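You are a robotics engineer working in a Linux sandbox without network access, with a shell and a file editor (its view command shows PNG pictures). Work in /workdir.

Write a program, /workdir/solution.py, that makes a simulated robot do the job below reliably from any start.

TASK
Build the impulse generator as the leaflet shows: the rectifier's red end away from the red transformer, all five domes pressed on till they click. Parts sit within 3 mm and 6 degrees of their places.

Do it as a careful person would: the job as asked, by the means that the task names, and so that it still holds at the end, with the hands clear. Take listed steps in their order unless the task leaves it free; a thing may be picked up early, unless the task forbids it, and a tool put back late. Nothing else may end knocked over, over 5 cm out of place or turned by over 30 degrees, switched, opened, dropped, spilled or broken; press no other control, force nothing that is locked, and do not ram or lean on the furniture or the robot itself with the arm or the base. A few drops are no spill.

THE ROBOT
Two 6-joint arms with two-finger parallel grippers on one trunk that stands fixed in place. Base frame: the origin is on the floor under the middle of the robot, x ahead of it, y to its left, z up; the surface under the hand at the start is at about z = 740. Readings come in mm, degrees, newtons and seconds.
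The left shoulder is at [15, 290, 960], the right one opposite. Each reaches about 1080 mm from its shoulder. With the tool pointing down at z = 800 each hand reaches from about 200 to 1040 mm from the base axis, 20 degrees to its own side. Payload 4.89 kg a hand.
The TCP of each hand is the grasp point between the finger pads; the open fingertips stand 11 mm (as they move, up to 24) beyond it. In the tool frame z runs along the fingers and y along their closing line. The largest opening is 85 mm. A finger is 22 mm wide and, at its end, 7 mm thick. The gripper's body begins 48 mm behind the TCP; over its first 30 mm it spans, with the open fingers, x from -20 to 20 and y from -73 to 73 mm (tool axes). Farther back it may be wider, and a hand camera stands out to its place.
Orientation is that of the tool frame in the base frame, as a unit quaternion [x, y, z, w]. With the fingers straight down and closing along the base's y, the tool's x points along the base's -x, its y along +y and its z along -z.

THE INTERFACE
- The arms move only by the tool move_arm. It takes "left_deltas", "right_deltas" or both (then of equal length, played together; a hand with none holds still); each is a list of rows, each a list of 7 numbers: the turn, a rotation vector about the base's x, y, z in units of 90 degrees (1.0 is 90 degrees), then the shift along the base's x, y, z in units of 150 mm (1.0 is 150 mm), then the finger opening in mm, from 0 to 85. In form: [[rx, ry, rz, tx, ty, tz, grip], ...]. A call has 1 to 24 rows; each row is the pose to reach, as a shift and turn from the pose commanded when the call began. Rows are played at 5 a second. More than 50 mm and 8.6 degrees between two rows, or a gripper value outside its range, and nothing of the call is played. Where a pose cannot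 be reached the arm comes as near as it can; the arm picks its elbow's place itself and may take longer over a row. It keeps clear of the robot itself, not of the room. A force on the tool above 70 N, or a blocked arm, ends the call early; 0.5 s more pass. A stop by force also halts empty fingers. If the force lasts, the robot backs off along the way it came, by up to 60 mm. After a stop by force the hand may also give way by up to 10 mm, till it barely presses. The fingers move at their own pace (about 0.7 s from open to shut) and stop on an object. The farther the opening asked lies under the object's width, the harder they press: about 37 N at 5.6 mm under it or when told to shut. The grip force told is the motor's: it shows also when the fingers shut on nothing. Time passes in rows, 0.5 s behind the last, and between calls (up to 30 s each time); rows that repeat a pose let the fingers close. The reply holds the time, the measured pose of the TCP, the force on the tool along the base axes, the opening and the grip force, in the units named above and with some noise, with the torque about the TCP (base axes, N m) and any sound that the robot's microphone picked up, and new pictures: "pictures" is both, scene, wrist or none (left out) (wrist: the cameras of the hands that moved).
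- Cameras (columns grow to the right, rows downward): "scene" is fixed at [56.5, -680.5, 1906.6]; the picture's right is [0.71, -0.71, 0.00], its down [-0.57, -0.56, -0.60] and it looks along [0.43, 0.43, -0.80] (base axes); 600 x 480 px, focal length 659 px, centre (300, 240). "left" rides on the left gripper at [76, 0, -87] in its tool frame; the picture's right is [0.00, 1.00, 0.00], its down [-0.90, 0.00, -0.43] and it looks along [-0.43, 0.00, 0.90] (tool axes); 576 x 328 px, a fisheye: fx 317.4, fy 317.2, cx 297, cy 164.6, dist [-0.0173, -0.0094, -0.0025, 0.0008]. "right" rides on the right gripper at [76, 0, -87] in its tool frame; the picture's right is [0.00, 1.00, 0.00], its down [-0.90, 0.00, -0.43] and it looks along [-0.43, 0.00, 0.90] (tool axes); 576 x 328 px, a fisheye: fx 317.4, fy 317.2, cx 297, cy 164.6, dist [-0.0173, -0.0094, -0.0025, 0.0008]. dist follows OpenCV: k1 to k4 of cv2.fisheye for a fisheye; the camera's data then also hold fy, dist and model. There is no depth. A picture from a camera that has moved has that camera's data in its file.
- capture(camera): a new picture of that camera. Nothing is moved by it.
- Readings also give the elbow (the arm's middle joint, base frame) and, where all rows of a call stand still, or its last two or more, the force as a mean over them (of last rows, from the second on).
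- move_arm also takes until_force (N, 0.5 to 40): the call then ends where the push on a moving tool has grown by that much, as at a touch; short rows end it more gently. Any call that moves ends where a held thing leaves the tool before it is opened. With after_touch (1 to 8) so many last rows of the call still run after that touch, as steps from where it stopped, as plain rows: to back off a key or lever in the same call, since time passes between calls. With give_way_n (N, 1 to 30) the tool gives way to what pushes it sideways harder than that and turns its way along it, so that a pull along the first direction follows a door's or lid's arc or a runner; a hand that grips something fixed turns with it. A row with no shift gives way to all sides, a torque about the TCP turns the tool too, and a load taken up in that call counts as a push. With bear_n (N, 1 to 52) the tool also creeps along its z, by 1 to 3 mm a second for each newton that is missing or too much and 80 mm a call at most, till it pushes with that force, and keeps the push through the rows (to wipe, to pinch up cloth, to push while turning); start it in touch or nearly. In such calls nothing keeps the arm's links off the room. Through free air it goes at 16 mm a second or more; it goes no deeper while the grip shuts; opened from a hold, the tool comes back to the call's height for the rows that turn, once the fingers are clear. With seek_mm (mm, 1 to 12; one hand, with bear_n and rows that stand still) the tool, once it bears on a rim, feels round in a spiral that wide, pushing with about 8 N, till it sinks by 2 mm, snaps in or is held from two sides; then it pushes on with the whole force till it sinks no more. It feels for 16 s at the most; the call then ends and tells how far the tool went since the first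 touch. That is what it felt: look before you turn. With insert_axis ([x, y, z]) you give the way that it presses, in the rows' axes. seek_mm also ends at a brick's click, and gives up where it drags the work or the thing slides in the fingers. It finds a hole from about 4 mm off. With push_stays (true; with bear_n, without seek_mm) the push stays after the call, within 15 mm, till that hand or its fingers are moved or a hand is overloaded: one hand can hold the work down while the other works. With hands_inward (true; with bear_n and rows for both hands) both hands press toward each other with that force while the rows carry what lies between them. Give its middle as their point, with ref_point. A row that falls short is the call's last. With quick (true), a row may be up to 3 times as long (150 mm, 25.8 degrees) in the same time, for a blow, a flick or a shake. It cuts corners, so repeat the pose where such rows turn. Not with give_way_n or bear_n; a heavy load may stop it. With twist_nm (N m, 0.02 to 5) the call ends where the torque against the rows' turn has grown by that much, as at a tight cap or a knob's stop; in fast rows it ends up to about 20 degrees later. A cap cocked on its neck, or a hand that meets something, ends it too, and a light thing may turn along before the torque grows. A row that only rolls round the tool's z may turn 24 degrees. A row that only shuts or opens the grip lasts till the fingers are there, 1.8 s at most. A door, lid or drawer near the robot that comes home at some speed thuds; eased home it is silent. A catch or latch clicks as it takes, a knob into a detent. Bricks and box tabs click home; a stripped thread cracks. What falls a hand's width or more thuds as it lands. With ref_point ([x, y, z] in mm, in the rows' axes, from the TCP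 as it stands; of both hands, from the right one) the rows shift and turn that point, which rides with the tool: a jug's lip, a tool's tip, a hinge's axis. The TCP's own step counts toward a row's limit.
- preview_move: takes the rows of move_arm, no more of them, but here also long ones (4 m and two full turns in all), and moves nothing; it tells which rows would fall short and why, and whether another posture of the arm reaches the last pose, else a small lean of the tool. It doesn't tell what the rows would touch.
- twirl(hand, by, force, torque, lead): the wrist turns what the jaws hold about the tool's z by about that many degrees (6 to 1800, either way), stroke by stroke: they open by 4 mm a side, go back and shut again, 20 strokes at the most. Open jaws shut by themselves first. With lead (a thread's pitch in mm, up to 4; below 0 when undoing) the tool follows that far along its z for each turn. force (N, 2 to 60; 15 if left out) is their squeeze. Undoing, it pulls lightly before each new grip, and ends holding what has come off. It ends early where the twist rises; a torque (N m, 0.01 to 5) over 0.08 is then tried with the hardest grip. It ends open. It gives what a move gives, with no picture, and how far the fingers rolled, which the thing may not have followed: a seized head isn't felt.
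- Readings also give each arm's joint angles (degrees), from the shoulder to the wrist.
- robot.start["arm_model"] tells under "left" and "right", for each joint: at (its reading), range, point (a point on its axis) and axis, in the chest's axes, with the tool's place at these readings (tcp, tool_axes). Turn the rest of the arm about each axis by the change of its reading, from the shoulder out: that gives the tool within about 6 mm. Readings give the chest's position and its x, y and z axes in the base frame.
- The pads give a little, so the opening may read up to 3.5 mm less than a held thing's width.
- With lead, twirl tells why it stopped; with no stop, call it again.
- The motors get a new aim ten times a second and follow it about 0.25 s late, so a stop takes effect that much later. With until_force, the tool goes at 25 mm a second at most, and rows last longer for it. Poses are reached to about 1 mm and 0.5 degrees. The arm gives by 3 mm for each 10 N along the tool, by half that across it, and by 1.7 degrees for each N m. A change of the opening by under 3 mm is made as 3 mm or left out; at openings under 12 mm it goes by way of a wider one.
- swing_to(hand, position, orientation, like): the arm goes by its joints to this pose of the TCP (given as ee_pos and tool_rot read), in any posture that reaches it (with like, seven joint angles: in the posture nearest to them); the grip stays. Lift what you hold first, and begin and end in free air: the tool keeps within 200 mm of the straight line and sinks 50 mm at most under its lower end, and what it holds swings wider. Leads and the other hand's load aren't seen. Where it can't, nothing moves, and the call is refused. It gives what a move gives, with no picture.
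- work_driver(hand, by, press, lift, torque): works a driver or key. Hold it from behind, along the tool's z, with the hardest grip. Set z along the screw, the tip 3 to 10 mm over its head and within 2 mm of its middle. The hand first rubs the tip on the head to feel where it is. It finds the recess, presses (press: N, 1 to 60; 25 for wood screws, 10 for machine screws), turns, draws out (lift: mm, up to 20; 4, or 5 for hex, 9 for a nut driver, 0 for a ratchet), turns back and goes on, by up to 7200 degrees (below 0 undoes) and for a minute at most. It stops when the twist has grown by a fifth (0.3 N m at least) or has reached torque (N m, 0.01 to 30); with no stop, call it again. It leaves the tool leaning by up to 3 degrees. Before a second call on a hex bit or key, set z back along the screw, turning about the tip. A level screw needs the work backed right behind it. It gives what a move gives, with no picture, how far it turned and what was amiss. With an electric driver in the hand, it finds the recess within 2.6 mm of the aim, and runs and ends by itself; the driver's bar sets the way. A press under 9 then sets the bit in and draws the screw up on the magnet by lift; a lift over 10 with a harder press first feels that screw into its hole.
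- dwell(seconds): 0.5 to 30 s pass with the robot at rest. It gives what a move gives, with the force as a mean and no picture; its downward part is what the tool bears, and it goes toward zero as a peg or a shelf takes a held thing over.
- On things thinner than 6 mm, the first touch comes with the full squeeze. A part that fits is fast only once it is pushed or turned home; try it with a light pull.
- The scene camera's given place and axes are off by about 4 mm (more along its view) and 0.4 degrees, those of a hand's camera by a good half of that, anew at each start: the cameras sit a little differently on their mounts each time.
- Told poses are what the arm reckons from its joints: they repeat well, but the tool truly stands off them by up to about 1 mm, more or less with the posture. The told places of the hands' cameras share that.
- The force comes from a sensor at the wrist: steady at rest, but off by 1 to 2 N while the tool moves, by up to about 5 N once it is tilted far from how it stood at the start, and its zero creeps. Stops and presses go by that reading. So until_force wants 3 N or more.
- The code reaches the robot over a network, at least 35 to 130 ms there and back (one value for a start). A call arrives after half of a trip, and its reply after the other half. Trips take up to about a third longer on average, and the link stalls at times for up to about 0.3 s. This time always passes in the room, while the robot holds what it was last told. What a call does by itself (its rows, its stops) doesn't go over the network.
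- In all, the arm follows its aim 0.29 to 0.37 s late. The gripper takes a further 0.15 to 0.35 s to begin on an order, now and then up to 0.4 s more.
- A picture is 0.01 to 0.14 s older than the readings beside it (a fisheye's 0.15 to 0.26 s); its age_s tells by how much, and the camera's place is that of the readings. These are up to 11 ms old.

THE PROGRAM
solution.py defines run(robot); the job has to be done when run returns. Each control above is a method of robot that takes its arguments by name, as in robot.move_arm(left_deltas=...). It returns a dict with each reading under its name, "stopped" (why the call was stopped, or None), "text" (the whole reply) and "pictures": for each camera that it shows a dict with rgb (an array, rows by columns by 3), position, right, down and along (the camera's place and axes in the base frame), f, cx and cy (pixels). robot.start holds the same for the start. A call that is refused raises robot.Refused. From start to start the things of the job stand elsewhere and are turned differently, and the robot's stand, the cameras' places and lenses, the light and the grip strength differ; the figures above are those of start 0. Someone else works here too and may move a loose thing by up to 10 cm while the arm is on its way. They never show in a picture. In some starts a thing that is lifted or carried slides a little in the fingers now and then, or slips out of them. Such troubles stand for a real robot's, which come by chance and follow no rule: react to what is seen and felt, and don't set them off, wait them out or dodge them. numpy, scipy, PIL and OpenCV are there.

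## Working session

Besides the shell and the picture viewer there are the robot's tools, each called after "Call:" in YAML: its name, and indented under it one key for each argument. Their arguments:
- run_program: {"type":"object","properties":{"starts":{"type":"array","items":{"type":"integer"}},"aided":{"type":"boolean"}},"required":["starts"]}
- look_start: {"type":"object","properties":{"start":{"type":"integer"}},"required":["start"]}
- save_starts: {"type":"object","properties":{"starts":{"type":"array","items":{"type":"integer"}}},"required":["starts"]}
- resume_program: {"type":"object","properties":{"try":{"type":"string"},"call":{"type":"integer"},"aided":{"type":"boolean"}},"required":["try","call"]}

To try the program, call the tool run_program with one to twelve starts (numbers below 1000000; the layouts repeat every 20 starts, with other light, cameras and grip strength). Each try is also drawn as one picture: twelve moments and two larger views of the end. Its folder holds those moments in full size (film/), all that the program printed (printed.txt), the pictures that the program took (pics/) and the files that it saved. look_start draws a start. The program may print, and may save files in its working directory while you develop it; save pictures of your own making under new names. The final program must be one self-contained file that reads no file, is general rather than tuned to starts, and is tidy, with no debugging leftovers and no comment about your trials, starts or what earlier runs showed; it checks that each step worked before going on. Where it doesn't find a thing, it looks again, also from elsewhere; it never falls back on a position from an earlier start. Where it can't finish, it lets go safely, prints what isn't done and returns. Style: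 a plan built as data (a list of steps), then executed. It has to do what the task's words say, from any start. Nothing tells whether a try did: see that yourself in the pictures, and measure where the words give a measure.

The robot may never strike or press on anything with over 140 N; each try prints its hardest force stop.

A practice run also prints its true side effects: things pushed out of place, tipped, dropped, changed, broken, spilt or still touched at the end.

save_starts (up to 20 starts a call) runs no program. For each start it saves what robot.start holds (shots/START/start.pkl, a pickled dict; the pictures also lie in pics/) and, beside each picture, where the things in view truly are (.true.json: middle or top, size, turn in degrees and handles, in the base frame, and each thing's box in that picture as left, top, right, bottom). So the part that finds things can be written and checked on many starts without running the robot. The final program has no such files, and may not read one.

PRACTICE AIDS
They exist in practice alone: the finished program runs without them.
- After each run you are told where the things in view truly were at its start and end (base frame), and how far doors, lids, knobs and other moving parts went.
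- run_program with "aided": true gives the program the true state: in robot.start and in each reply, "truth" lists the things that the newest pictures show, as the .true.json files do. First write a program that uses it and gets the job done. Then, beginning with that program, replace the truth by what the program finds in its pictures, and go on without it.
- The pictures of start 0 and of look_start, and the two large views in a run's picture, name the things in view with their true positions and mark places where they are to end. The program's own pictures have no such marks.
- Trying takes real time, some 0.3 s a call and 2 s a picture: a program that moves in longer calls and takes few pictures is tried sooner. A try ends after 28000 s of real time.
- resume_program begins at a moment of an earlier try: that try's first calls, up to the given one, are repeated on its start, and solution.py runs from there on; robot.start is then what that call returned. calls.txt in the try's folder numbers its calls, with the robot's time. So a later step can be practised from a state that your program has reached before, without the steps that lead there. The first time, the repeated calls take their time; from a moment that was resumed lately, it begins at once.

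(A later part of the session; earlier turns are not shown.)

```bash
cd /workdir; cat src/20_shapes.py src/30_fit.py
```

```text
# ------------------------------------------------------------------ the kit

def ring(radius, height, spacing=1.6):
    """Points on a circle about the z axis, each with its direction, as rows of six."""
    count = 4 * math.ceil(math.pi * radius / spacing / 2)
    angles = (np.arange(count) + 0.5) * 2 * math.pi / count
    cos, sin = np.cos(angles), np.sin(angles)
    return np.column_stack([radius * cos, radius * sin, height + 0 * cos, -sin, cos, 0 * cos])


def line(start, end, spacing=1.6, margin=0.0):
    start, end = np.array(start, float), np.array(end, float)
    way, span = unit(end - start), length(end - start) - 2 * margin
    count = math.ceil(span / spacing)
    steps = margin + (np.arange(count) + 0.5) * span / count
    return np.column_stack([start + steps[:, None] * way, np.tile(way, (count, 1))])


def frame_of(half_x, half_y, height, spacing):
    corners = [(half_x * a, half_y * b, height) for a, b in ((1, 1), (-1, 1), (-1, -1), (1, -1))]
    return np.vstack([line(corners[k - 1], corners[k], spacing, 4) for k in range(4)])


def moved(curve, pose):
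    return np.column_stack([apply(pose, curve[:, :3]), curve[:, 3:] @ pose[:3, :3].T])


def fourfold(*curves):
    return np.vstack([moved(curve, turn(Z * 90 * k)) for curve in curves for k in range(4)])


def square_hole(half):
    return fourfold(line((half, -half, 0), (half, half, 0), 1.0, 0.7))


def arc(radius, middle, half_height, angles, paint):
    return [(radius * math.cos(math.radians(a)), middle + half_height * math.sin(math.radians(a)),
             paint) for a in angles]


class Shape:
    """A turned part. Its outline runs from the foot's middle to the top's as (r, z, paint).

    It may have a square stud (half width, foot, top), four slots (half width, floor, rim,
    inner radius), another shape that shows through it, and curves on its sole.
    """

    def __init__(self, outline, creases, square=None, slots=None, inside=None, sole=()):
        self.outline = np.array([point[:2] for point in outline], float)
        self.square, self.slots, self.inside, self.sole = square, slots, inside, sole
        self.radius = self.outline[:, 0].max()
        self.foot, self.top = self.outline[:, 1].min(), self.outline[:, 1].max()
        curves = [np.zeros((0, 6))] + [ring(*crease) for crease in creases]
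        if square:
            half, foot, self.top = square
            curves.append(fourfold(line((half, -half, self.top), (half, half, self.top), 0.6, 0.7),
                                   line((half, -half, foot), (half, half, foot), 0.6, 0.7),
                                   line((half, half, foot), (half, half, self.top), 0.6, 0.7)))
        if slots:
            half, floor, rim, inner = slots
            near, far = (math.sqrt(r * r - half * half) for r in (inner, self.radius))
            curves = [curve[~self.in_slot(curve[:, :3], 0.5)] for curve in curves]
            for side in (-half, half):
                curves.append(fourfold(line((near, side, rim), (far, side, rim), 0.4, 0.5),
                                       line((near, side, floor), (near, side, rim), 1.2, 1),
                                       line((far, side, floor), (far, side, rim), 1.2, 1)))
        self.creases = np.vstack(curves)
        self.middle = Z * (self.foot + self.top) / 2
        size = int(4 * (self.top - self.foot)) + 9, int(4 * self.radius) + 9
        section = np.zeros(size, np.uint8)
        cv2.fillPoly(section, [np.rint(4 * (self.outline - (0, self.foot - 1))).astype(int)], 1)
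        self.section = cv2.erode(section, np.ones((5, 5), np.uint8))
        pieces = [(line((*start[:2], 0), (*end[:2], 0)), end[2])
                  for start, end in zip(outline, outline[1:])]
        self.rims = np.vstack([piece[:, [0, 1, 4, 3]] * (1, 1, 1, -1) for piece, _ in pieces])
        self.rim_paints = [paint for piece, paint in pieces for _ in piece]
        self.paints = sorted({'grey' if paint == 'metal' else paint for paint in self.rim_paints
                              if paint} | set(inside.paints if inside else ()))

    def in_slot(self, points, margin=0.0):
        half, floor, _, inner = self.slots
        across = np.abs(points[..., :2])
        return ((across.min(-1) < half + margin) & (across.max(-1) > inner / 2)
                & (points[..., 2] > floor - margin))

    def contains(self, points):
        rows = np.clip(np.rint(4 * (points[..., 2] - self.foot + 1)), 0, len(self.section) - 1)
        columns = np.minimum(np.rint(4 * length(points[..., :2])), self.section.shape[1] - 1)
        solid = self.section[rows.astype(int), columns.astype(int)] > 0
        if self.slots:
            solid &= ~self.in_slot(points, 0.4)
        if self.square:
            half, foot, top = self.square
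            solid |= ((np.abs(points[..., :2]).max(-1) < half - 0.3)
                      & (points[..., 2] > foot - 1) & (points[..., 2] < top - 0.3))
        return solid

    def unhidden(self, points, eye):
        """Which of the shape's own points the eye sees."""
        steps = np.geomspace(1, 90, 36)[:, None, None]
        return ~self.contains(points + steps * unit(eye - points)).any(0)

    def hides(self, points, eye):
        """Which points lie behind the cylinder round the shape."""
        rays = eye - points + 1e-6
        ends = (np.array([[self.foot], [self.outline[:, 1].max()]]) - points[:, 2]) / rays[:, 2]
        enter, leave = np.maximum(ends.min(0), 0), np.minimum(ends.max(0), 1)
        share = np.clip(-(points * rays)[:, :2].sum(1) / length(rays[:, :2]) ** 2, enter, leave)
        return (enter < leave) & (length((points + share[:, None] * rays)[:, :2]) < self.radius + 1)

    def edges(self, eye):
        """The creases and the contour as seen from the eye, all in the part's own frame."""
        r, z, out, up = self.rims[self.rims[:, 2] > 0.1].T
        cos = (r - up * (eye[2] - z) / out) / (length(eye[:2]) + 1e-6)
        r, z, out, up, cos = (v[np.abs(cos) < 1] for v in (r, z, out, up, cos))
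        curves = [self.creases, *(self.sole if unit(eye)[2] < 0.3 else ())]
        for sign in (-1, 1):
            angle = math.atan2(eye[1], eye[0]) + sign * np.arccos(cos)
            points = np.column_stack([r * np.cos(angle), r * np.sin(angle), z])
            normals = np.column_stack([out * np.cos(angle), out * np.sin(angle), up])
            contour = np.column_stack([points, unit(np.cross(normals, eye - points))])
            curves.append(contour[~self.in_slot(points)] if self.slots else contour)
        curves = np.vstack(curves)
        curves = curves[self.unhidden(curves[:, :3], eye)]
        return np.vstack([curves, self.inside.edges(eye)]) if self.inside else curves

    @cached_property
    def skin(self):
        """Points on the surface, their normals and their paints."""
        points, normals, paints = [], [], []
        for (r, z, out, up), paint in zip(self.rims[::2], self.rim_paints[::2]):
            around = ring(max(r, 0.1), z, 3.5)[:, :3]
            if self.slots:
                around = around[~self.in_slot(around)]
            points.append(around)
            normals.append(out * unit(around * (1, 1, 0)) + up * Z)
            paints += [paint] * len(around)
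        return np.vstack(points), np.vstack(normals), np.array(paints)

    @cached_property
    def hull(self):
        return np.vstack([self.skin[0], self.creases[::2, :3]])

    def patches(self, eye, up):
        """The painted surface points that face the eye, and their paints.

        Metal looks grey where it faces up; elsewhere it mirrors the table.
        """
        points, normals, paints = self.skin
        paints = np.where(paints == 'metal', np.where(normals @ up > 0.6, 'grey', ''), paints)
        facing = ((normals * unit(eye - points)).sum(1) > 0.45) & (paints != '')
        facing[facing] = self.unhidden(points[facing], eye)
        both = [(points[facing], paints[facing])]
        if self.inside:
            both.append(self.inside.patches(eye, up))
        return tuple(np.concatenate(lists) for lists in zip(*both))


class DomeShape(Shape):
    """A smooth cap on a short cylinder: its contour is that of an ellipsoid."""

    def __init__(self, radius=21, skirt=9, top=24):
        self.axes, self.centre = np.array([radius, radius, top - skirt], float), skirt * Z
        super().__init__([(0, 0, ''), (radius, 0, 'metal')]
                         + arc(radius, skirt, top - skirt, range(0, 91, 15), 'metal'),
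                         [(radius, 0)], sole=[ring(3.6, 0, 0.8)])

    def edges(self, eye):
        toward = (eye - self.centre) / self.axes
        near = 1 / length(toward)
        contour = moved(ring(math.sqrt(1 - near * near), near, 0.06), turn(swing(Z, unit(toward))))
        contour = contour * np.tile(self.axes, 2) + np.r_[self.centre, 0, 0, 0]
        contour[:, 3:] = unit(contour[:, 3:])
        rest = super().edges(eye)
        contour = contour[contour[:, 2] > self.centre[2]]
        return np.vstack([contour[self.unhidden(contour[:, :3], eye)],
                          rest[rest[:, 2] < self.centre[2]]])


class Board:
    """A flat-sided thing: a rim that shows on the sides away from the eye, marks and a hull."""

    def __init__(self, rim, marks, hull):
        self.rim, self.marks, self.hull = rim, np.vstack([np.zeros((0, 6)), *marks]), hull

    def edges(self, eye):
        outward = np.cross(self.rim[:, 3:], Z)
        return np.vstack([self.marks, self.rim[((eye - self.rim[:, :3]) * outward).sum(1) < 0]])

    def hides(self, points, eye):
        return np.zeros(len(points), bool)


def column_shape(paint, radius):
    outline = [(0, 0, ''), (20, 0, 'metal'), (20, 18, 'metal'), (radius, 18, ''),
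               (radius, 76, paint), (17, 76, ''), (17.1, 84, 'metal'), (0, 84, 'metal')]
    return Shape(outline, [(20, 0), (20.2, 18), (17, 76), (17.1, 84)], square=(4.9, 84, 94),
                 sole=[square_hole(7.5)])


def stick_shape(*bands, inside=None):
    """A stick along z; the bands give the paint up to each height of its barrel."""
    ball = arc(4.25, 41.4, 4.25, range(-50, 91, 20), 'grey')
    tail = [(r, -z, paint) for r, z, paint in ball[::-1]]
    barrel = [(9, z, paint) for z, paint in bands]
    outline = tail + [(2.6, -27.1, ''), (8.4, -27.1, '')] + barrel + [(2.6, 27.1, '')] + ball
    return Shape(outline, [(8.4, -27.1)] + [(9, z) for z, _ in bands], inside=inside)


# The plate's frame lies in the middle of its top face.
PLATE_HALF, PLATE_THICK = (95, 150), 14
POSTS = {'red': (50, 105), 'brown': (50, 0), 'blue': (50, -105),
         'white': (-55, -105), 'yellow': (-55, 0)}
TRACKS = [('red', 'brown'), ('brown', 'blue'), ('blue', 'white'), ('white', 'yellow')]


def post(colour, height=0.0):
    return np.array([*POSTS[colour], height], float)


def plate_shape():
    marks = [moved(ring(33, 0.3, 2.5), shift(post(colour))) for colour in list(POSTS)[1:]]
    for first, second in TRACKS:
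        side = 4.5 * np.cross(Z, unit(post(second) - post(first)))
        marks += [line(post(first, 0.2) + sign * side, post(second, 0.2) + sign * side, 2.5, 36)
                  for sign in (-1, 1)]
    x, y = PLATE_HALF
    return Board(frame_of(x, y, 0, 6), marks, block((-x, -y, 0), (x, y, 0), 4))


def rack_shape():
    rails = [block((-95, side - 3.5, 12), (95, side + 3.5, 28), 4) for side in (-35, 35)]
    board = block((-95, -55, 8), (95, 55, 8), 4)
    return Board(frame_of(95, 55, 8, 4), [], np.vstack([board, *rails]))


def leaflet_shape(half=210, run=143, rise=265):
    """A tent; its frame lies in the middle of the front foot. The hull's margin grows upward."""
    corners = [(0, -half, 0), (0, half, 0), (run, half, rise), (run, -half, rise)]
    shares = np.linspace(0, 1, 34)
    face = [block((x, -half - 30, z), (x, half + 30, z), 9)
            for x, z in zip(run * shares - np.minimum(24 * shares - 2, 10), rise * shares)]
    sides = [block((run * s, y, rise * s), (run * (2 - s), y, rise * s), 9)
             for s in shares for y in (-half - 30, half + 30)]
    return Board(np.zeros((0, 6)), [line(corners[k - 1], corners[k], 5, 4) for k in range(4)],
                 np.vstack(face + sides))


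SPARK_BALLS = Shape([point for middle in (-8, 8)
                     for point in arc(5.3, middle, 5.3, range(-90, 91, 30), 'pale brass')], [])
SHAPES = {
    'plate': plate_shape(),
    'rack': rack_shape(),
    'leaflet': leaflet_shape(),
    'socket': Shape([(0, 0, ''), (24, 0, ''), (24, 6, ''), (0, 6, 'grey')],
                    [(33, 0.3), (24, 6)], square=(6.7, 6, 20.5)),
    'transformer': Shape([(0, 0, ''), (32, 0, ''), (32, 4, ''), (30, 4, ''), (30, 42, 'red'),
                          (25, 48, 'red'), (15, 48, 'red'), (15, 82, ''), (17, 82, ''),
                          (17.1, 90, ''), (0, 90, 'grey')],
                         [(17, 82), (17.1, 90)], square=(4.9, 90, 100)),
    'support insulator': column_shape('brown', 18),
    'blue capacitor': column_shape('blue', 18),
    'tail resistor': column_shape('grey', 13),
    'yellow capacitor': column_shape('yellow', 18),
    'connecting cup': Shape([(0, 0, ''), (21, 0, 'metal'), (21.1, 26, 'metal'), (17.8, 26, 'metal'),
                             (17.8, 13, ''), (2.9, 13, 'metal'), (2.9, 32.5, 'brass'),
                             (1.8, 34, 'brass'), (0, 34, 'brass')],
                            [(21.2, 26), (17.8, 26)], slots=(4.6, 13, 26, 17.8),
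                            sole=[ring(21, 0), square_hole(5.7)]),
    'rectifier stick': stick_shape((-21, 'grey'), (10, 'black'), (27.3, 'red')),
    'green resistor': stick_shape((-21, 'grey'), (21, 'green'), (27.1, 'grey')),
    'spark gap tube': stick_shape((-21, 'grey'), (21, 'glass'), (27.1, 'grey'), inside=SPARK_BALLS),
    'orange resistor': stick_shape((-21, 'grey'), (21, 'orange'), (27.1, 'grey')),
    'corona dome': DomeShape(),
}
COLUMNS = ('yellow capacitor', 'blue capacitor', 'support insulator', 'tail resistor')
STICKS = ('rectifier stick', 'green resistor', 'orange resistor', 'spark gap tube')
CUP, DOME = 'connecting cup', 'corona dome'
WIDTHS = {**dict.fromkeys(COLUMNS, 36.0), 'tail resistor': 34.0, CUP: 42.0, DOME: 42.0,
          **dict.fromkeys(STICKS, 18.0)}
WAISTS = {**dict.fromkeys(COLUMNS, [(9, 40), (47, 36)]),    # heights and widths for a side grip
          'tail resistor': [(9, 40), (47, 26)],
          CUP: [(13, 42), (20, 42), (6, 42)], DOME: [(4.5, 42)]}


@dataclass(eq=False)
class Thing:
    name: str
    pose: np.ndarray

    @property
    def shape(self):
        return SHAPES[self.name]

    @property
    def middle(self):
        return apply(self.pose, self.shape.middle)

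    @property
    def hull(self):
        return apply(self.pose, self.shape.hull)

    @property
    def fallen(self):
        """Whether a round part stands anything but level."""
        return self.name not in STICKS and self.pose[2, 2] < 0.9999

    @property
    def toppled(self):
        """Whether it has fallen so far that one hand can't set it upright."""
        return self.fallen and self.pose[2, 2] < 0.7

    def hides(self, points, eye):
        to_own = inverse(self.pose)
        return self.shape.hides(apply(to_own, points), apply(to_own, eye))


# ------------------------------------------------------------------ fitting a shape to pictures

IN_PLACE = np.zeros((1, 3))


def grid(reach, step, axes=(X, Y)):
    steps = np.arange(-reach, reach + step / 2, step)
    return np.array(list(itertools.product(steps, repeat=len(axes)))) @ np.array(axes)


def outline_in(picture, curves, pose):
    """The curves' pixels and their normals in the picture."""
    pixels = picture.project(apply(pose, curves[:, :3]))
    along = unit(picture.project(apply(pose, curves[:, :3] + 0.1 * curves[:, 3:])) - pixels)
    return pixels, along[:, ::-1] * (-1, 1)


def find_edges(picture, pixels, normals, reach):
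    """Seeks an edge across each point; gives where it lies and how much to trust it."""
    steps = np.arange(-reach - 1, reach + 1.01, 0.25)
    colours = picture.colours(pixels[:, None] + steps[:, None] * normals[:, None])
    slope, steps = length(colours[:, 4:] - colours[:, :-4]), steps[3:-3]
    before, here, after = slope[:, :-2], slope[:, 1:-1], slope[:, 2:]
    merit = (here >= before) * (here > after) * here * np.exp(-0.5 * (steps / reach) ** 2)
    rows, peak = np.arange(len(pixels)), merit.argmax(1)
    before, here, after = before[rows, peak], here[rows, peak], after[rows, peak]
    offset = steps[peak] + 0.125 * (before - after) / np.minimum(before - 2 * here + after, -1e-6)
    trust = (merit[rows, peak] > 0) * here ** 2 / (here ** 2 + 10.0 ** 2)
    return pixels + np.clip(offset, -reach - 1, reach + 1)[:, None] * normals, trust


class Match:
    """Compares a shape with pictures, in which other things may hide it."""

    def __init__(self, shape, pictures, others=()):
        self.shape, self.pictures, self.others = shape, pictures, others

    def seen(self, picture, points):
        shown = picture.shows(points)
        for other in self.others:
            shown &= ~other.hides(points, place_of(picture.pose))
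        return shown

    def curves(self, pose):
        """Each picture that shows some of the shape's edges, with these in the shape's frame."""
        for picture in self.pictures:
            curves = self.shape.edges(apply(inverse(pose), place_of(picture.pose)))
            curves = curves[self.seen(picture, apply(pose, curves[:, :3]))]
            if len(curves):
                yield picture, curves

    def edge_scores(self, pose, offsets=IN_PLACE):
        """For each shift of the pose, how well the pictures' edges follow the shape's (-1 to 1)."""
        total, count = np.zeros(len(offsets)), 0
        for picture, curves in self.curves(pose):
            x, y = outline_in(picture, curves, pose)[1].T
            pixels = picture.project(apply(pose, curves[:, :3]) + offsets[:, None])
            grain = sample(picture.grain, pixels)
            total += grain[..., 0] @ (x * x - y * y) + grain[..., 1] @ (2 * x * y)
            count += len(curves)
        return total / max(count, 40)

    def paint_scores(self, pose, offsets=IN_PLACE):
        """For each shift, how well the shape's paints are borne out (0 to 1)."""
        values = {paint: [np.full((len(offsets), 3), 0.2)] for paint in self.shape.paints}
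        for picture in self.pictures:
            eye = apply(inverse(pose), place_of(picture.pose))
            points, paints = self.shape.patches(eye, pose[2, :3])
            points = apply(pose, points)
            shown = self.seen(picture, points)
            for paint in set(paints[shown]):
                pixels = picture.project(points[shown & (paints == paint)] + offsets[:, None])
                values[paint].append(sample(picture.paint(paint), pixels) / 255)
        shares = np.array([np.hstack(found).mean(1) for found in values.values()])
        return (shares.min(0) + shares.mean(0)) / 2

    def scores(self, pose, offsets=IN_PLACE):
        edges = np.maximum(self.edge_scores(pose, offsets), 0)
        return np.sqrt(edges * self.paint_scores(pose, offsets))

    def likeness(self, pose):
        return self.scores(pose)[0]

    def search(self, poses, offsets):
        """The best of these poses, each tried with all the shifts."""
        scores = np.array([self.scores(pose, offsets) for pose in poses])
        which, offset = np.unravel_index(scores.argmax(), scores.shape)
        return shift(offsets[offset]) @ poses[which]

    def refine(self, pose, give, frame=None, reaches=(3, 2, 1.5, 1.5), cameras=()):
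        """Draws the shape's edges onto those of the pictures.

        give holds how far the pose may be off: three shifts and three turns in the frame's axes
        (the shape's own by default). The mounts of the given cameras are corrected along with it.
        """
        frame = pose if frame is None else frame
        give = np.r_[give, np.tile((2, 2, 2, 0.3, 0.3, 0.3), len(cameras))]
        values = np.concatenate([np.zeros(6), *(camera.mount for camera in cameras)])
        free, rest = np.flatnonzero(give), inverse(frame) @ pose

        def posed(trial):
            for camera, mount in zip(cameras, trial[6:].reshape(-1, 6)):
                camera.mount = mount
            return frame @ nudge(trial) @ rest

        def misses(trial, pairs):
            now = posed(trial)
            return np.concatenate([((picture.project(apply(now, points)) - found) * normals).sum(1)
                                   for picture, points, normals, found, _ in pairs])

        for reach in reaches:
            now, pairs = posed(values), []
            for picture, curves in self.curves(now):
                pixels, normals = outline_in(picture, curves, now)
                pairs.append((picture, curves[:, :3], normals,
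                              *find_edges(picture, pixels, normals, reach)))
            if not pairs:
                break
            trust, miss = np.concatenate([pair[4] for pair in pairs]), misses(values, pairs)
            slopes = np.column_stack([misses(values + 0.01 * np.eye(len(values))[k], pairs) - miss
                                      for k in free]) / 0.01
            step, stiffness = np.zeros(len(free)), give[free] ** -2.0
            for width in np.geomspace(reach, max(reach / 4, 0.45), 6):
                weights = trust / (1 + ((miss + slopes @ step) / width) ** 2)
                step = -np.linalg.solve(slopes.T @ (weights[:, None] * slopes) + np.diag(stiffness),
                                        slopes.T @ (weights * miss) + stiffness * values[free])
            values[free] += step
        return posed(values)
```

```bash
cd /workdir; cat src/40_find.py; cat dev/mk.sh; bash dev/mk.sh final; python dev/lint.py; awk 'length>100' src/*.py; wc -l solution.py; df -h . | tail -1
```

```text
# ------------------------------------------------------------------ finding things

CELL = 3.0
AREA = np.array([[240.0, -700.0], [1110.0, 700.0]])     # where things may stand
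TABLE = 740.0
PLATE_GIVE = (5, 5, 0, 0, 0, 3)
LYING = turn(Y * 90)                                    # lays a shape's z along x
SURE = {**dict.fromkeys(COLUMNS + STICKS, 0.45),         # likenesses that leave no doubt
        'tail resistor': 0.55, CUP: 0.46, DOME: 0.69}
ATTITUDES = [turn(Z * 360 * k / count) @ turn(Y * 22.5 * step)
             for step, count in enumerate((1, 6, 11, 15, 16, 15, 11, 6, 1)) for k in range(count)]


class Overview:
    """Several pictures, without the known things, laid onto level planes and averaged."""

    def __init__(self, pictures, known=()):
        self.pictures, self.layers, self.maps = pictures, {}, {}
        known = [thing for thing in known if thing.name != 'socket']
        self.covers = [picture.covered(known) for picture in pictures]
        steps = [np.arange(low, high, CELL) for low, high in AREA.T]
        self.places = np.stack(np.meshgrid(*steps, [TABLE], indexing='ij'), -1)[:, :, 0]

    def layer(self, height):
        """For each picture: the cells that it shows at this height, their pixels and weights."""
        if height not in self.layers:
            points, self.layers[height] = self.places.reshape(-1, 3) + Z * height, []
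            for picture, cover in zip(self.pictures, self.covers):
                steep = unit(place_of(picture.pose) - points)[:, 2]
                cells = np.flatnonzero(steep > 0.68)
                pixels = picture.project(points[cells])
                shown = picture.shows(points[cells], pixels)
                shown[shown] = ~cover[tuple(pixels[shown].astype(int).T[::-1])]
                columns, rows = np.rint(pixels[shown]).astype(np.int16).T
                cells = cells[shown].astype(np.int32)
                self.layers[height].append((cells, rows, columns, np.float16(steep[cells] ** 2)))
        return self.layers[height]

    def map(self, paint, height):
        if (paint, height) not in self.maps:
            total, weight = np.zeros((2, self.places.size // 3), np.float32)
            for picture, (cells, rows, columns, weights) in zip(self.pictures, self.layer(height)):
                total[cells] += picture.paint(paint)[rows, columns] / 255 * weights
                weight[cells] += weights
            self.maps[paint, height] = (total / (weight + 1e-3)).reshape(self.places.shape[:2])
        return self.maps[paint, height]

    def mean(self, paint, height, spots, yaw=0.0):
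        """For each cell, the paint's share at these spots around it."""
        cells = np.rint(apply(turn(Z * yaw), spots)[:, :2] / CELL).astype(int)
        reach = np.abs(cells).max()
        kernel = np.zeros((2 * reach + 1,) * 2, np.float32)
        np.add.at(kernel, tuple((cells + reach).T), 1 / len(cells))
        return cv2.filter2D(self.map(paint, height), -1, kernel, borderType=cv2.BORDER_CONSTANT)

    def within(self, pose, low, high):
        """Which cells lie in a rectangle of this pose's frame."""
        local = apply(inverse(pose), self.places)[..., :2]
        return ((local > low) & (local < high)).all(-1)

    def peaks(self, scorer, yaws, count=1, allowed=True):
        """The best places and yaws by the scorer, as poses on the table with their scores."""
        scores = np.array([scorer(yaw) for yaw in yaws])
        best, found = np.where(allowed, scores.max(0), -np.inf), []
        for _ in range(count):
            cell = np.unravel_index(best.argmax(), best.shape)
            yaw = yaws[scores[(slice(None), *cell)].argmax()]
            found.append((shift(self.places[cell]) @ turn(Z * yaw), best[cell]))
            best[length(self.places - self.places[cell]) < 22] = -np.inf
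        return found

    def best_views(self, place, count=6):
        shown = [picture for picture in self.pictures if picture.shows(place[None])[0]
                 and unit(place_of(picture.pose) - place)[2] > 0.62]
        return sorted(shown, key=lambda picture: length(place_of(picture.pose) - place))[:count]


def patch(half_x, half_y, x=0.0, y=0.0, step=CELL):
    return block((x - half_x, y - half_y, 0), (x + half_x, y + half_y, 0), step)


def circle(radius, colour):
    return ring(radius, 0, CELL)[:, :3] + post(colour)


def find_plate(view):
    def scorer(yaw):
        rings = sum(view.mean(colour, 16, circle(28.5, colour), yaw)
                    for colour in ('yellow', 'blue', 'brown'))
        return (rings + view.mean('grey', 16, patch(90, 144, step=9), yaw)
                + view.mean('red', 16, circle(20, 'red'), yaw)) / 5

    pose, score = view.peaks(scorer, np.arange(-180, 180, 4))[0]
    if score > 0.4:
        pose = Match(SHAPES['plate'], view.pictures).refine(
            shift(Z * PLATE_THICK) @ pose, PLATE_GIVE, reaches=(6, 4, 3))
        return Thing('plate', pose)


def calibrate(plate, pictures, others):
    """Corrects the plate's pose and the cameras' mounts, each of these from several guesses."""
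    cameras = list(dict.fromkeys(picture.camera for picture in pictures))
    for camera in cameras:
        match = Match(plate.shape, [own for own in pictures if own.camera is camera], others)
        fits = []
        for guess in grid(0.8, 0.8, np.eye(6)[3:5]):
            camera.mount = guess
            pose = match.refine(plate.pose, PLATE_GIVE, reaches=(5, 3, 2, 1.5), cameras=[camera])
            fits.append((match.edge_scores(pose)[0], camera.mount, pose))
        _, camera.mount, plate.pose = max(fits, key=lambda fit: fit[0])
    match = Match(plate.shape, pictures, others)
    plate.pose = match.refine(plate.pose, PLATE_GIVE, cameras=cameras)


def find_table(view, plate):
    """The corners of the green top round the plate."""
    green = cv2.erode((view.map('table', 0) > 0.7).astype(np.uint8), np.ones((3, 3), np.uint8))
    patches = cv2.connectedComponents(green, connectivity=4)[1]
    around = patches[view.within(plate.pose, (-150, -200), (150, 200))]
    places = view.places[patches == np.bincount(around, around > 0).argmax(), :2]
    return np.array([places.min(0), places.max(0)])


class Clutter:
    """What stands on the blue table next to this one: all through which no top has been seen.

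    What stands at the back of it, like its leaflet, may overhang and counts as tall all over.
    """

    def __init__(self, table):
        axes = (np.arange(*table[:, 0], 6), table[1, 1] + np.arange(45, 285, 6),
                TABLE + np.arange(3, 285, 6))
        self.points = np.stack(np.meshgrid(*axes, indexing='ij'), -1)
        self.solid = self.points[..., 2] < TABLE + 175
        self.back = self.points[..., 0, 0] > table[0, 0] + 350
        self.carve([])

    def carve(self, pictures):
        for picture in pictures:
            bare = np.maximum(picture.paint('table'), picture.paint('blue'))
            bare = cv2.erode(bare, np.ones((5, 5))) > 127
            points = self.points[self.solid]
            pixels = picture.project(points)
            through = picture.shows(points, pixels)
            through[through] = bare[tuple(pixels[through].astype(int).T[::-1])]
            self.solid[self.solid] = ~through
            self.solid = np.logical_and.accumulate(self.solid, axis=2)
        tall = binary_erosion(self.solid[..., 0] & self.back, iterations=3, border_value=1)
        taken = self.solid | binary_dilation(tall, np.ones((3, 3)), 4)[..., None]
        self.hull = self.points[taken & ~binary_erosion(taken)]


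def find_rack(view):
    def scorer(yaw):
        return (view.mean('wood', 8, patch(92, 52, step=6), yaw)
                - view.mean('wood', 8, frame_of(101, 61, 0, 6)[:, :3], yaw))

    pose, score = view.peaks(scorer, np.arange(-90, 90, 4))[0]
    if score > 0.35:
        match = Match(SHAPES['rack'], view.best_views(place_of(pose)))
        return Thing('rack', match.refine(pose, (5, 5, 0, 0, 0, 3), reaches=(5, 3, 2)))


def find_leaflet(view):
    ends = np.vstack([patch(0, 9, 8, y) for y in (-228, 228)])

    def scorer(yaw):
        face = sum(view.mean('table', height, patch(0, 204, height * 143 / 265), yaw)
                   for height in (16, 88))
        return (view.mean('table', 8, patch(3, 204, -10), yaw) - face
                + view.mean('table', 16, ends, yaw) / 2
                + view.mean('grey', 88, patch(0, 204, 88 * 143 / 265), yaw) / 2)

    pose, score = view.peaks(scorer, np.arange(-45, 46, 2))[0]
    if score > 0.9:
        match = Match(SHAPES['leaflet'], view.pictures)
        return Thing('leaflet', match.refine(pose, (5, 5, 0, 0, 0, 2), reaches=(8, 5, 3)))


def likely_places(view, shape, rest, count, allowed, by_edges=False):
    """Where the overview has the paints that the shape shows when it rests so."""
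    eye = apply(inverse(rest), (100, 0, 5000))
    points, paints = shape.patches(eye, rest[2, :3])
    groups = {paint: apply(rest, points[paints == paint]) for paint in set(paints)}
    points, _, paints = shape.skin
    for paint in set(paints) - set(groups) - {'', 'grey', 'metal'}:
        groups[paint] = apply(rest, points[paints == paint] * (0.4, 0.4, 1))
    if by_edges:
        groups['edges'] = apply(rest, shape.edges(eye)[:, :3])
    around = patch(66, 66)
    gaps = cKDTree(apply(rest, shape.hull) * (1, 1, 0)).query(around)[0]
    halo = around[(gaps > 6) & (gaps < 10)]

    def contrast(paint, spots, yaw):
        height = 8 * round(spots[:, 2].mean() / 8)
        return view.mean(paint, height, spots, yaw) - 0.7 * view.mean(paint, height, halo, yaw)

    yaws = [0] if abs(rest[2, 2]) > 0.9 else np.arange(0, 360, 15)
    peaks = view.peaks(lambda yaw: sum(contrast(*group, yaw) for group in groups.items()),
                       yaws, count, allowed)
    return [pose @ rest for pose, score in peaks if score > (0.1 if by_edges else 0.25)]


def grounded(shape, attitude, place):
    """The pose in this attitude with the middle over the place and the lowest point as low."""
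    lowest = apply(attitude, shape.hull)[:, 2].min()
    return shift(place - np.r_[apply(attitude, shape.middle)[:2], lowest]) @ attitude


def fit_resting(name, pose, match, reach):
    """The pose of a part that rests within about this reach of the given pose."""
    thing = Thing(name, pose)
    tilt = 10 * thing.fallen
    yaws = [0] if not (name in STICKS or tilt) else range(-18, 19, 6) if reach > 5 else (-6, 0, 6)
    pose = match.search([turned_about(thing.middle, yaw) @ pose for yaw in yaws], grid(reach, 1.5))
    if name in STICKS:
        return match.refine(pose, (3, 3, 3, 0, 6, 5), pose @ inverse(LYING), (4, 3, 2, 1.5))
    pivot, depth = shift(match.shape.middle), 1.5 * thing.fallen
    pose = match.refine(pose, (3, 3, depth, tilt, tilt, 0), pose @ pivot,
                        (5, 4, 3, 2) if tilt else (3, 2))
    if name != DOME:
        pose = max((pose @ turn(Z * yaw) for yaw in range(-45, 45, 5)),
                   key=lambda trial: match.edge_scores(trial, grid(0.5, 0.5)).max())
    return match.refine(pose, (2, 2, depth, tilt, tilt, 5 * (name != DOME)), pose @ pivot,
                        (2, 1.5, 1.5))


def settled(name, pose, match, ground):
    """The part's pose, set level on the ground if it is nearly so."""
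    sunk = ground + 9 - pose[2, 3]
    if name in STICKS and sunk > -2.5 and abs(pose[2, 2]) < 0.085 + max(sunk, 0) / 80:
        flat = shift(place_of(pose) + Z * sunk) @ turn(Z * heading(pose[:3, 2]))
        pose = match.search([flat @ LYING], grid(max(sunk, 0) // 1.5, 1))
        return match.refine(pose, (2, 2, 0, 0, 0, 3), flat, (2, 1.5))
    if Thing(name, pose).fallen and abs(pose[2, 3] - ground) < 3 and pose[2, 2] > 0.99:
        return fit_resting(name, shift((*place_of(pose)[:2], ground)), match, 1.5)
    return pose


def rests_freely(name, pose):
    """Whether a round part can lie so without leaning on something."""
    tilt = length(swing(Z, pose[:3, 2]))
    if name == DOME:
        return not 5 < tilt < 155
    return tilt < 5 or 84 < tilt < 98 or (name == CUP and 148 < tilt < 166)


def best_apart(rated, distance):
    """Of these (merit, place), the places from the best on, but none near a better one."""
    places = []
    for _, place in sorted(rated, key=lambda pair: -pair[0]):
        if all(length(place - other) > distance for other in places):
            places.append(place)
    return places


def overlap(first, second):
    """Whether two parts would have to stand in each other."""
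    return length(first.middle - second.middle) < 12 or any(
        a.shape.contains(apply(inverse(a.pose), b.hull)).mean() > 0.06
        for a, b in ((first, second), (second, first)))


class Search:
    """Finds the loose parts in some pictures.

    A trial is a part in a pose with its merit, which is 1 where the pictures leave no doubt.
    """

    def __init__(self, pictures, bench):
        self.bench, self.found, self.trials = bench, [], []
        self.view = view = Overview(pictures, bench.built)
        gaps = cKDTree(bench.clutter.hull).query(view.places, distance_upper_bound=9)[0]
        self.free = (view.within(np.eye(4), bench.table[0] - 25, bench.table[1] + (25, 200))
                     & ~view.within(bench.leaflet.pose, (-10, -215), (290, 215)) & (gaps > 8))

    def first_look(self):
        """The plainer a part looks, the later it is sought, so that it isn't taken for another."""
        for name in (*COLUMNS, CUP, *STICKS, DOME):
            for pose in self.laid_out(name):
                self.try_pose(name, pose)
            self.accept(1.0)

    def look_again(self, known):
        """Sees which parts have stayed; the others may be anywhere, in any attitude."""
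        for thing in known:
            self.try_pose(thing.name, thing.pose)
        self.accept(0.85)
        bench = self.bench
        self.view = Overview(self.view.pictures, bench.built + self.found)
        self.free &= self.view.within(np.eye(4), bench.table[0] - 5, bench.table[1] + (5, 200))
        for name in self.missing:
            for pose in self.laid_out(name):
                self.try_pose(name, pose)
            self.try_fallen(name)

    @property
    def missing(self):
        return self.bench.wanted - Counter(thing.name for thing in self.found)

    def fits_in(self, thing):
        return not any(overlap(thing, other) for other in self.found + self.bench.built)

    def match(self, name, place):
        return Match(SHAPES[name], self.view.best_views(place), self.bench.built + self.found)

    def places(self, name, rest, cells, by_edges=False):
        count = self.missing[name] + (6 if SHAPES[name].inside else 3)
        return likely_places(self.view, SHAPES[name], rest, count, cells & self.free, by_edges)

    def try_pose(self, name, pose):
        thing = Thing(name, pose)
        match = self.match(name, thing.middle)
        odds = 0.87 ** sum(length(thing.middle - place) < 25 for place in self.bench.tried_in_vain)
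        if match.paint_scores(pose)[0] > 0.2:
            thing.pose = fit_resting(name, pose, match, 6 if thing.fallen else 3)
            if thing.fallen:
                ground = self.bench.ground(thing.middle)
                thing.pose = settled(name, thing.pose, match, ground)
                lift = max(abs(thing.hull[:, 2].min() - ground) - 3, 0)
                odds *= (1 if rests_freely(name, thing.pose) else 0.75) / (1 + (lift / 8) ** 2)
            self.trials.append((odds * match.likeness(thing.pose) / SURE[name], thing))

    def laid_out(self, name):
        """Likely poses as the kit is laid out: standing on the table, a stick also raised."""
        view, bench = self.view, self.bench
        low = ~view.within(bench.plate.pose, (-105, -160), (105, 160))
        rests = [(np.eye(4), low)]
        if name in STICKS:
            raised = view.within(bench.plate.pose, (-115, -170), (115, 170))
            if bench.rack:
                raised |= view.within(bench.rack.pose, (-105, -65), (105, 65))
            rests = [(shift(Z * 10) @ LYING, low), (shift(Z * 23) @ LYING, raised)]
        return [pose for rest, cells in rests for pose in self.places(name, rest, cells)]

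    def try_fallen(self, name):
        """Seeks a part in any attitude, on the plate and the rack too."""
        on_plate = self.view.within(self.bench.plate.pose, np.negative(PLATE_HALF), PLATE_HALF)
        if name in COLUMNS:
            for ground, cells in ((0 * Z, ~on_plate), (PLATE_THICK * Z, on_plate)):
                lying = grounded(SHAPES[name], turn(Y * 92), ground)
                for pose in self.places(name, shift(ground), cells, by_edges=True):
                    self.try_pose(name, pose)
                for pose in self.places(name, lying, cells, by_edges=True):
                    self.try_pose(name, pose)
                    self.try_pose(name, turned_about(Thing(name, pose).middle, 180) @ pose)
        elif name in STICKS:
            for pose in self.laid_out(name):
                turned = [turned_about(place_of(pose), yaw) @ pose for yaw in range(0, 360, 10)]
                self.try_pose(name, self.match(name, place_of(pose)).search(turned, grid(12, 2)))
        else:
            places = [place_of(pose) for pose in self.places(DOME, np.eye(4), ~on_plate)]
            for place in places + self.round_things_on_plate():
                self.try_attitudes(name, np.r_[place[:2], self.bench.ground(place)])

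    def round_things_on_plate(self):
        """Their places; paint is of no use for this on the grey plate."""
        scans, posts = [], [place_of(tower[0].pose) for tower in self.bench.towers.values()]
        for tile in apply(self.bench.plate.pose, patch(76, 133, step=38)):
            match = self.match(DOME, tile)
            poses = [grounded(match.shape, turn(Y * tilt), tile) for tilt in (0, 180)]
            thing = Thing(DOME, match.search(poses, grid(19, 2)))
            if length((thing.middle - posts)[:, :2]).min() > 28 and self.fits_in(thing):
                scans.append((match.likeness(thing.pose), thing.middle))
        return best_apart(scans, 20)[:3]

    def try_attitudes(self, name, place):
        match = self.match(name, place + Z * 15)
        poses = sorted((match.search([grounded(match.shape, attitude, place)], grid(8, 2))
                        for attitude in ATTITUDES), key=match.likeness)
        for freely in (True, False):
            for pose in [pose for pose in poses if rests_freely(name, pose) == freely][-3:]:
                self.try_pose(name, pose)

    def accept(self, least):
        for merit, thing in sorted(self.trials, key=lambda trial: -trial[0]):
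            if merit > least and self.missing[thing.name] and self.fits_in(thing):
                self.found.append(thing)
                gaps = length((self.view.places - thing.middle)[..., :2])
                self.free &= gaps > thing.shape.radius + 8

    def doubts(self):
        """The places that call for a closer look."""
        return best_apart([(merit, thing.middle) for merit, thing in self.trials
                           if merit > 0.5 and self.missing[thing.name] and self.fits_in(thing)], 40)
#!/bin/bash
cd /workdir; cat src/*.py > solution.py; [ "$1" = final ] || cat dev/debug.py >> solution.py
python -c "import ast;ast.parse(open('solution.py').read())" && python -m pyflakes solution.py 2>/dev/null | grep -v "redefinition of unused '_'"; true
unused globals set()
unused methods set()
unused attrs set()
unused in hides {'eye'}
2154 solution.py
/dev/vda        252G  3.3G   78G   4% /
```

```bash
cd /workdir; cp solution.py dev/final_b.py; rm -rf dev/src_024; cp -r src dev/src_024
```

```text
(no output)
```

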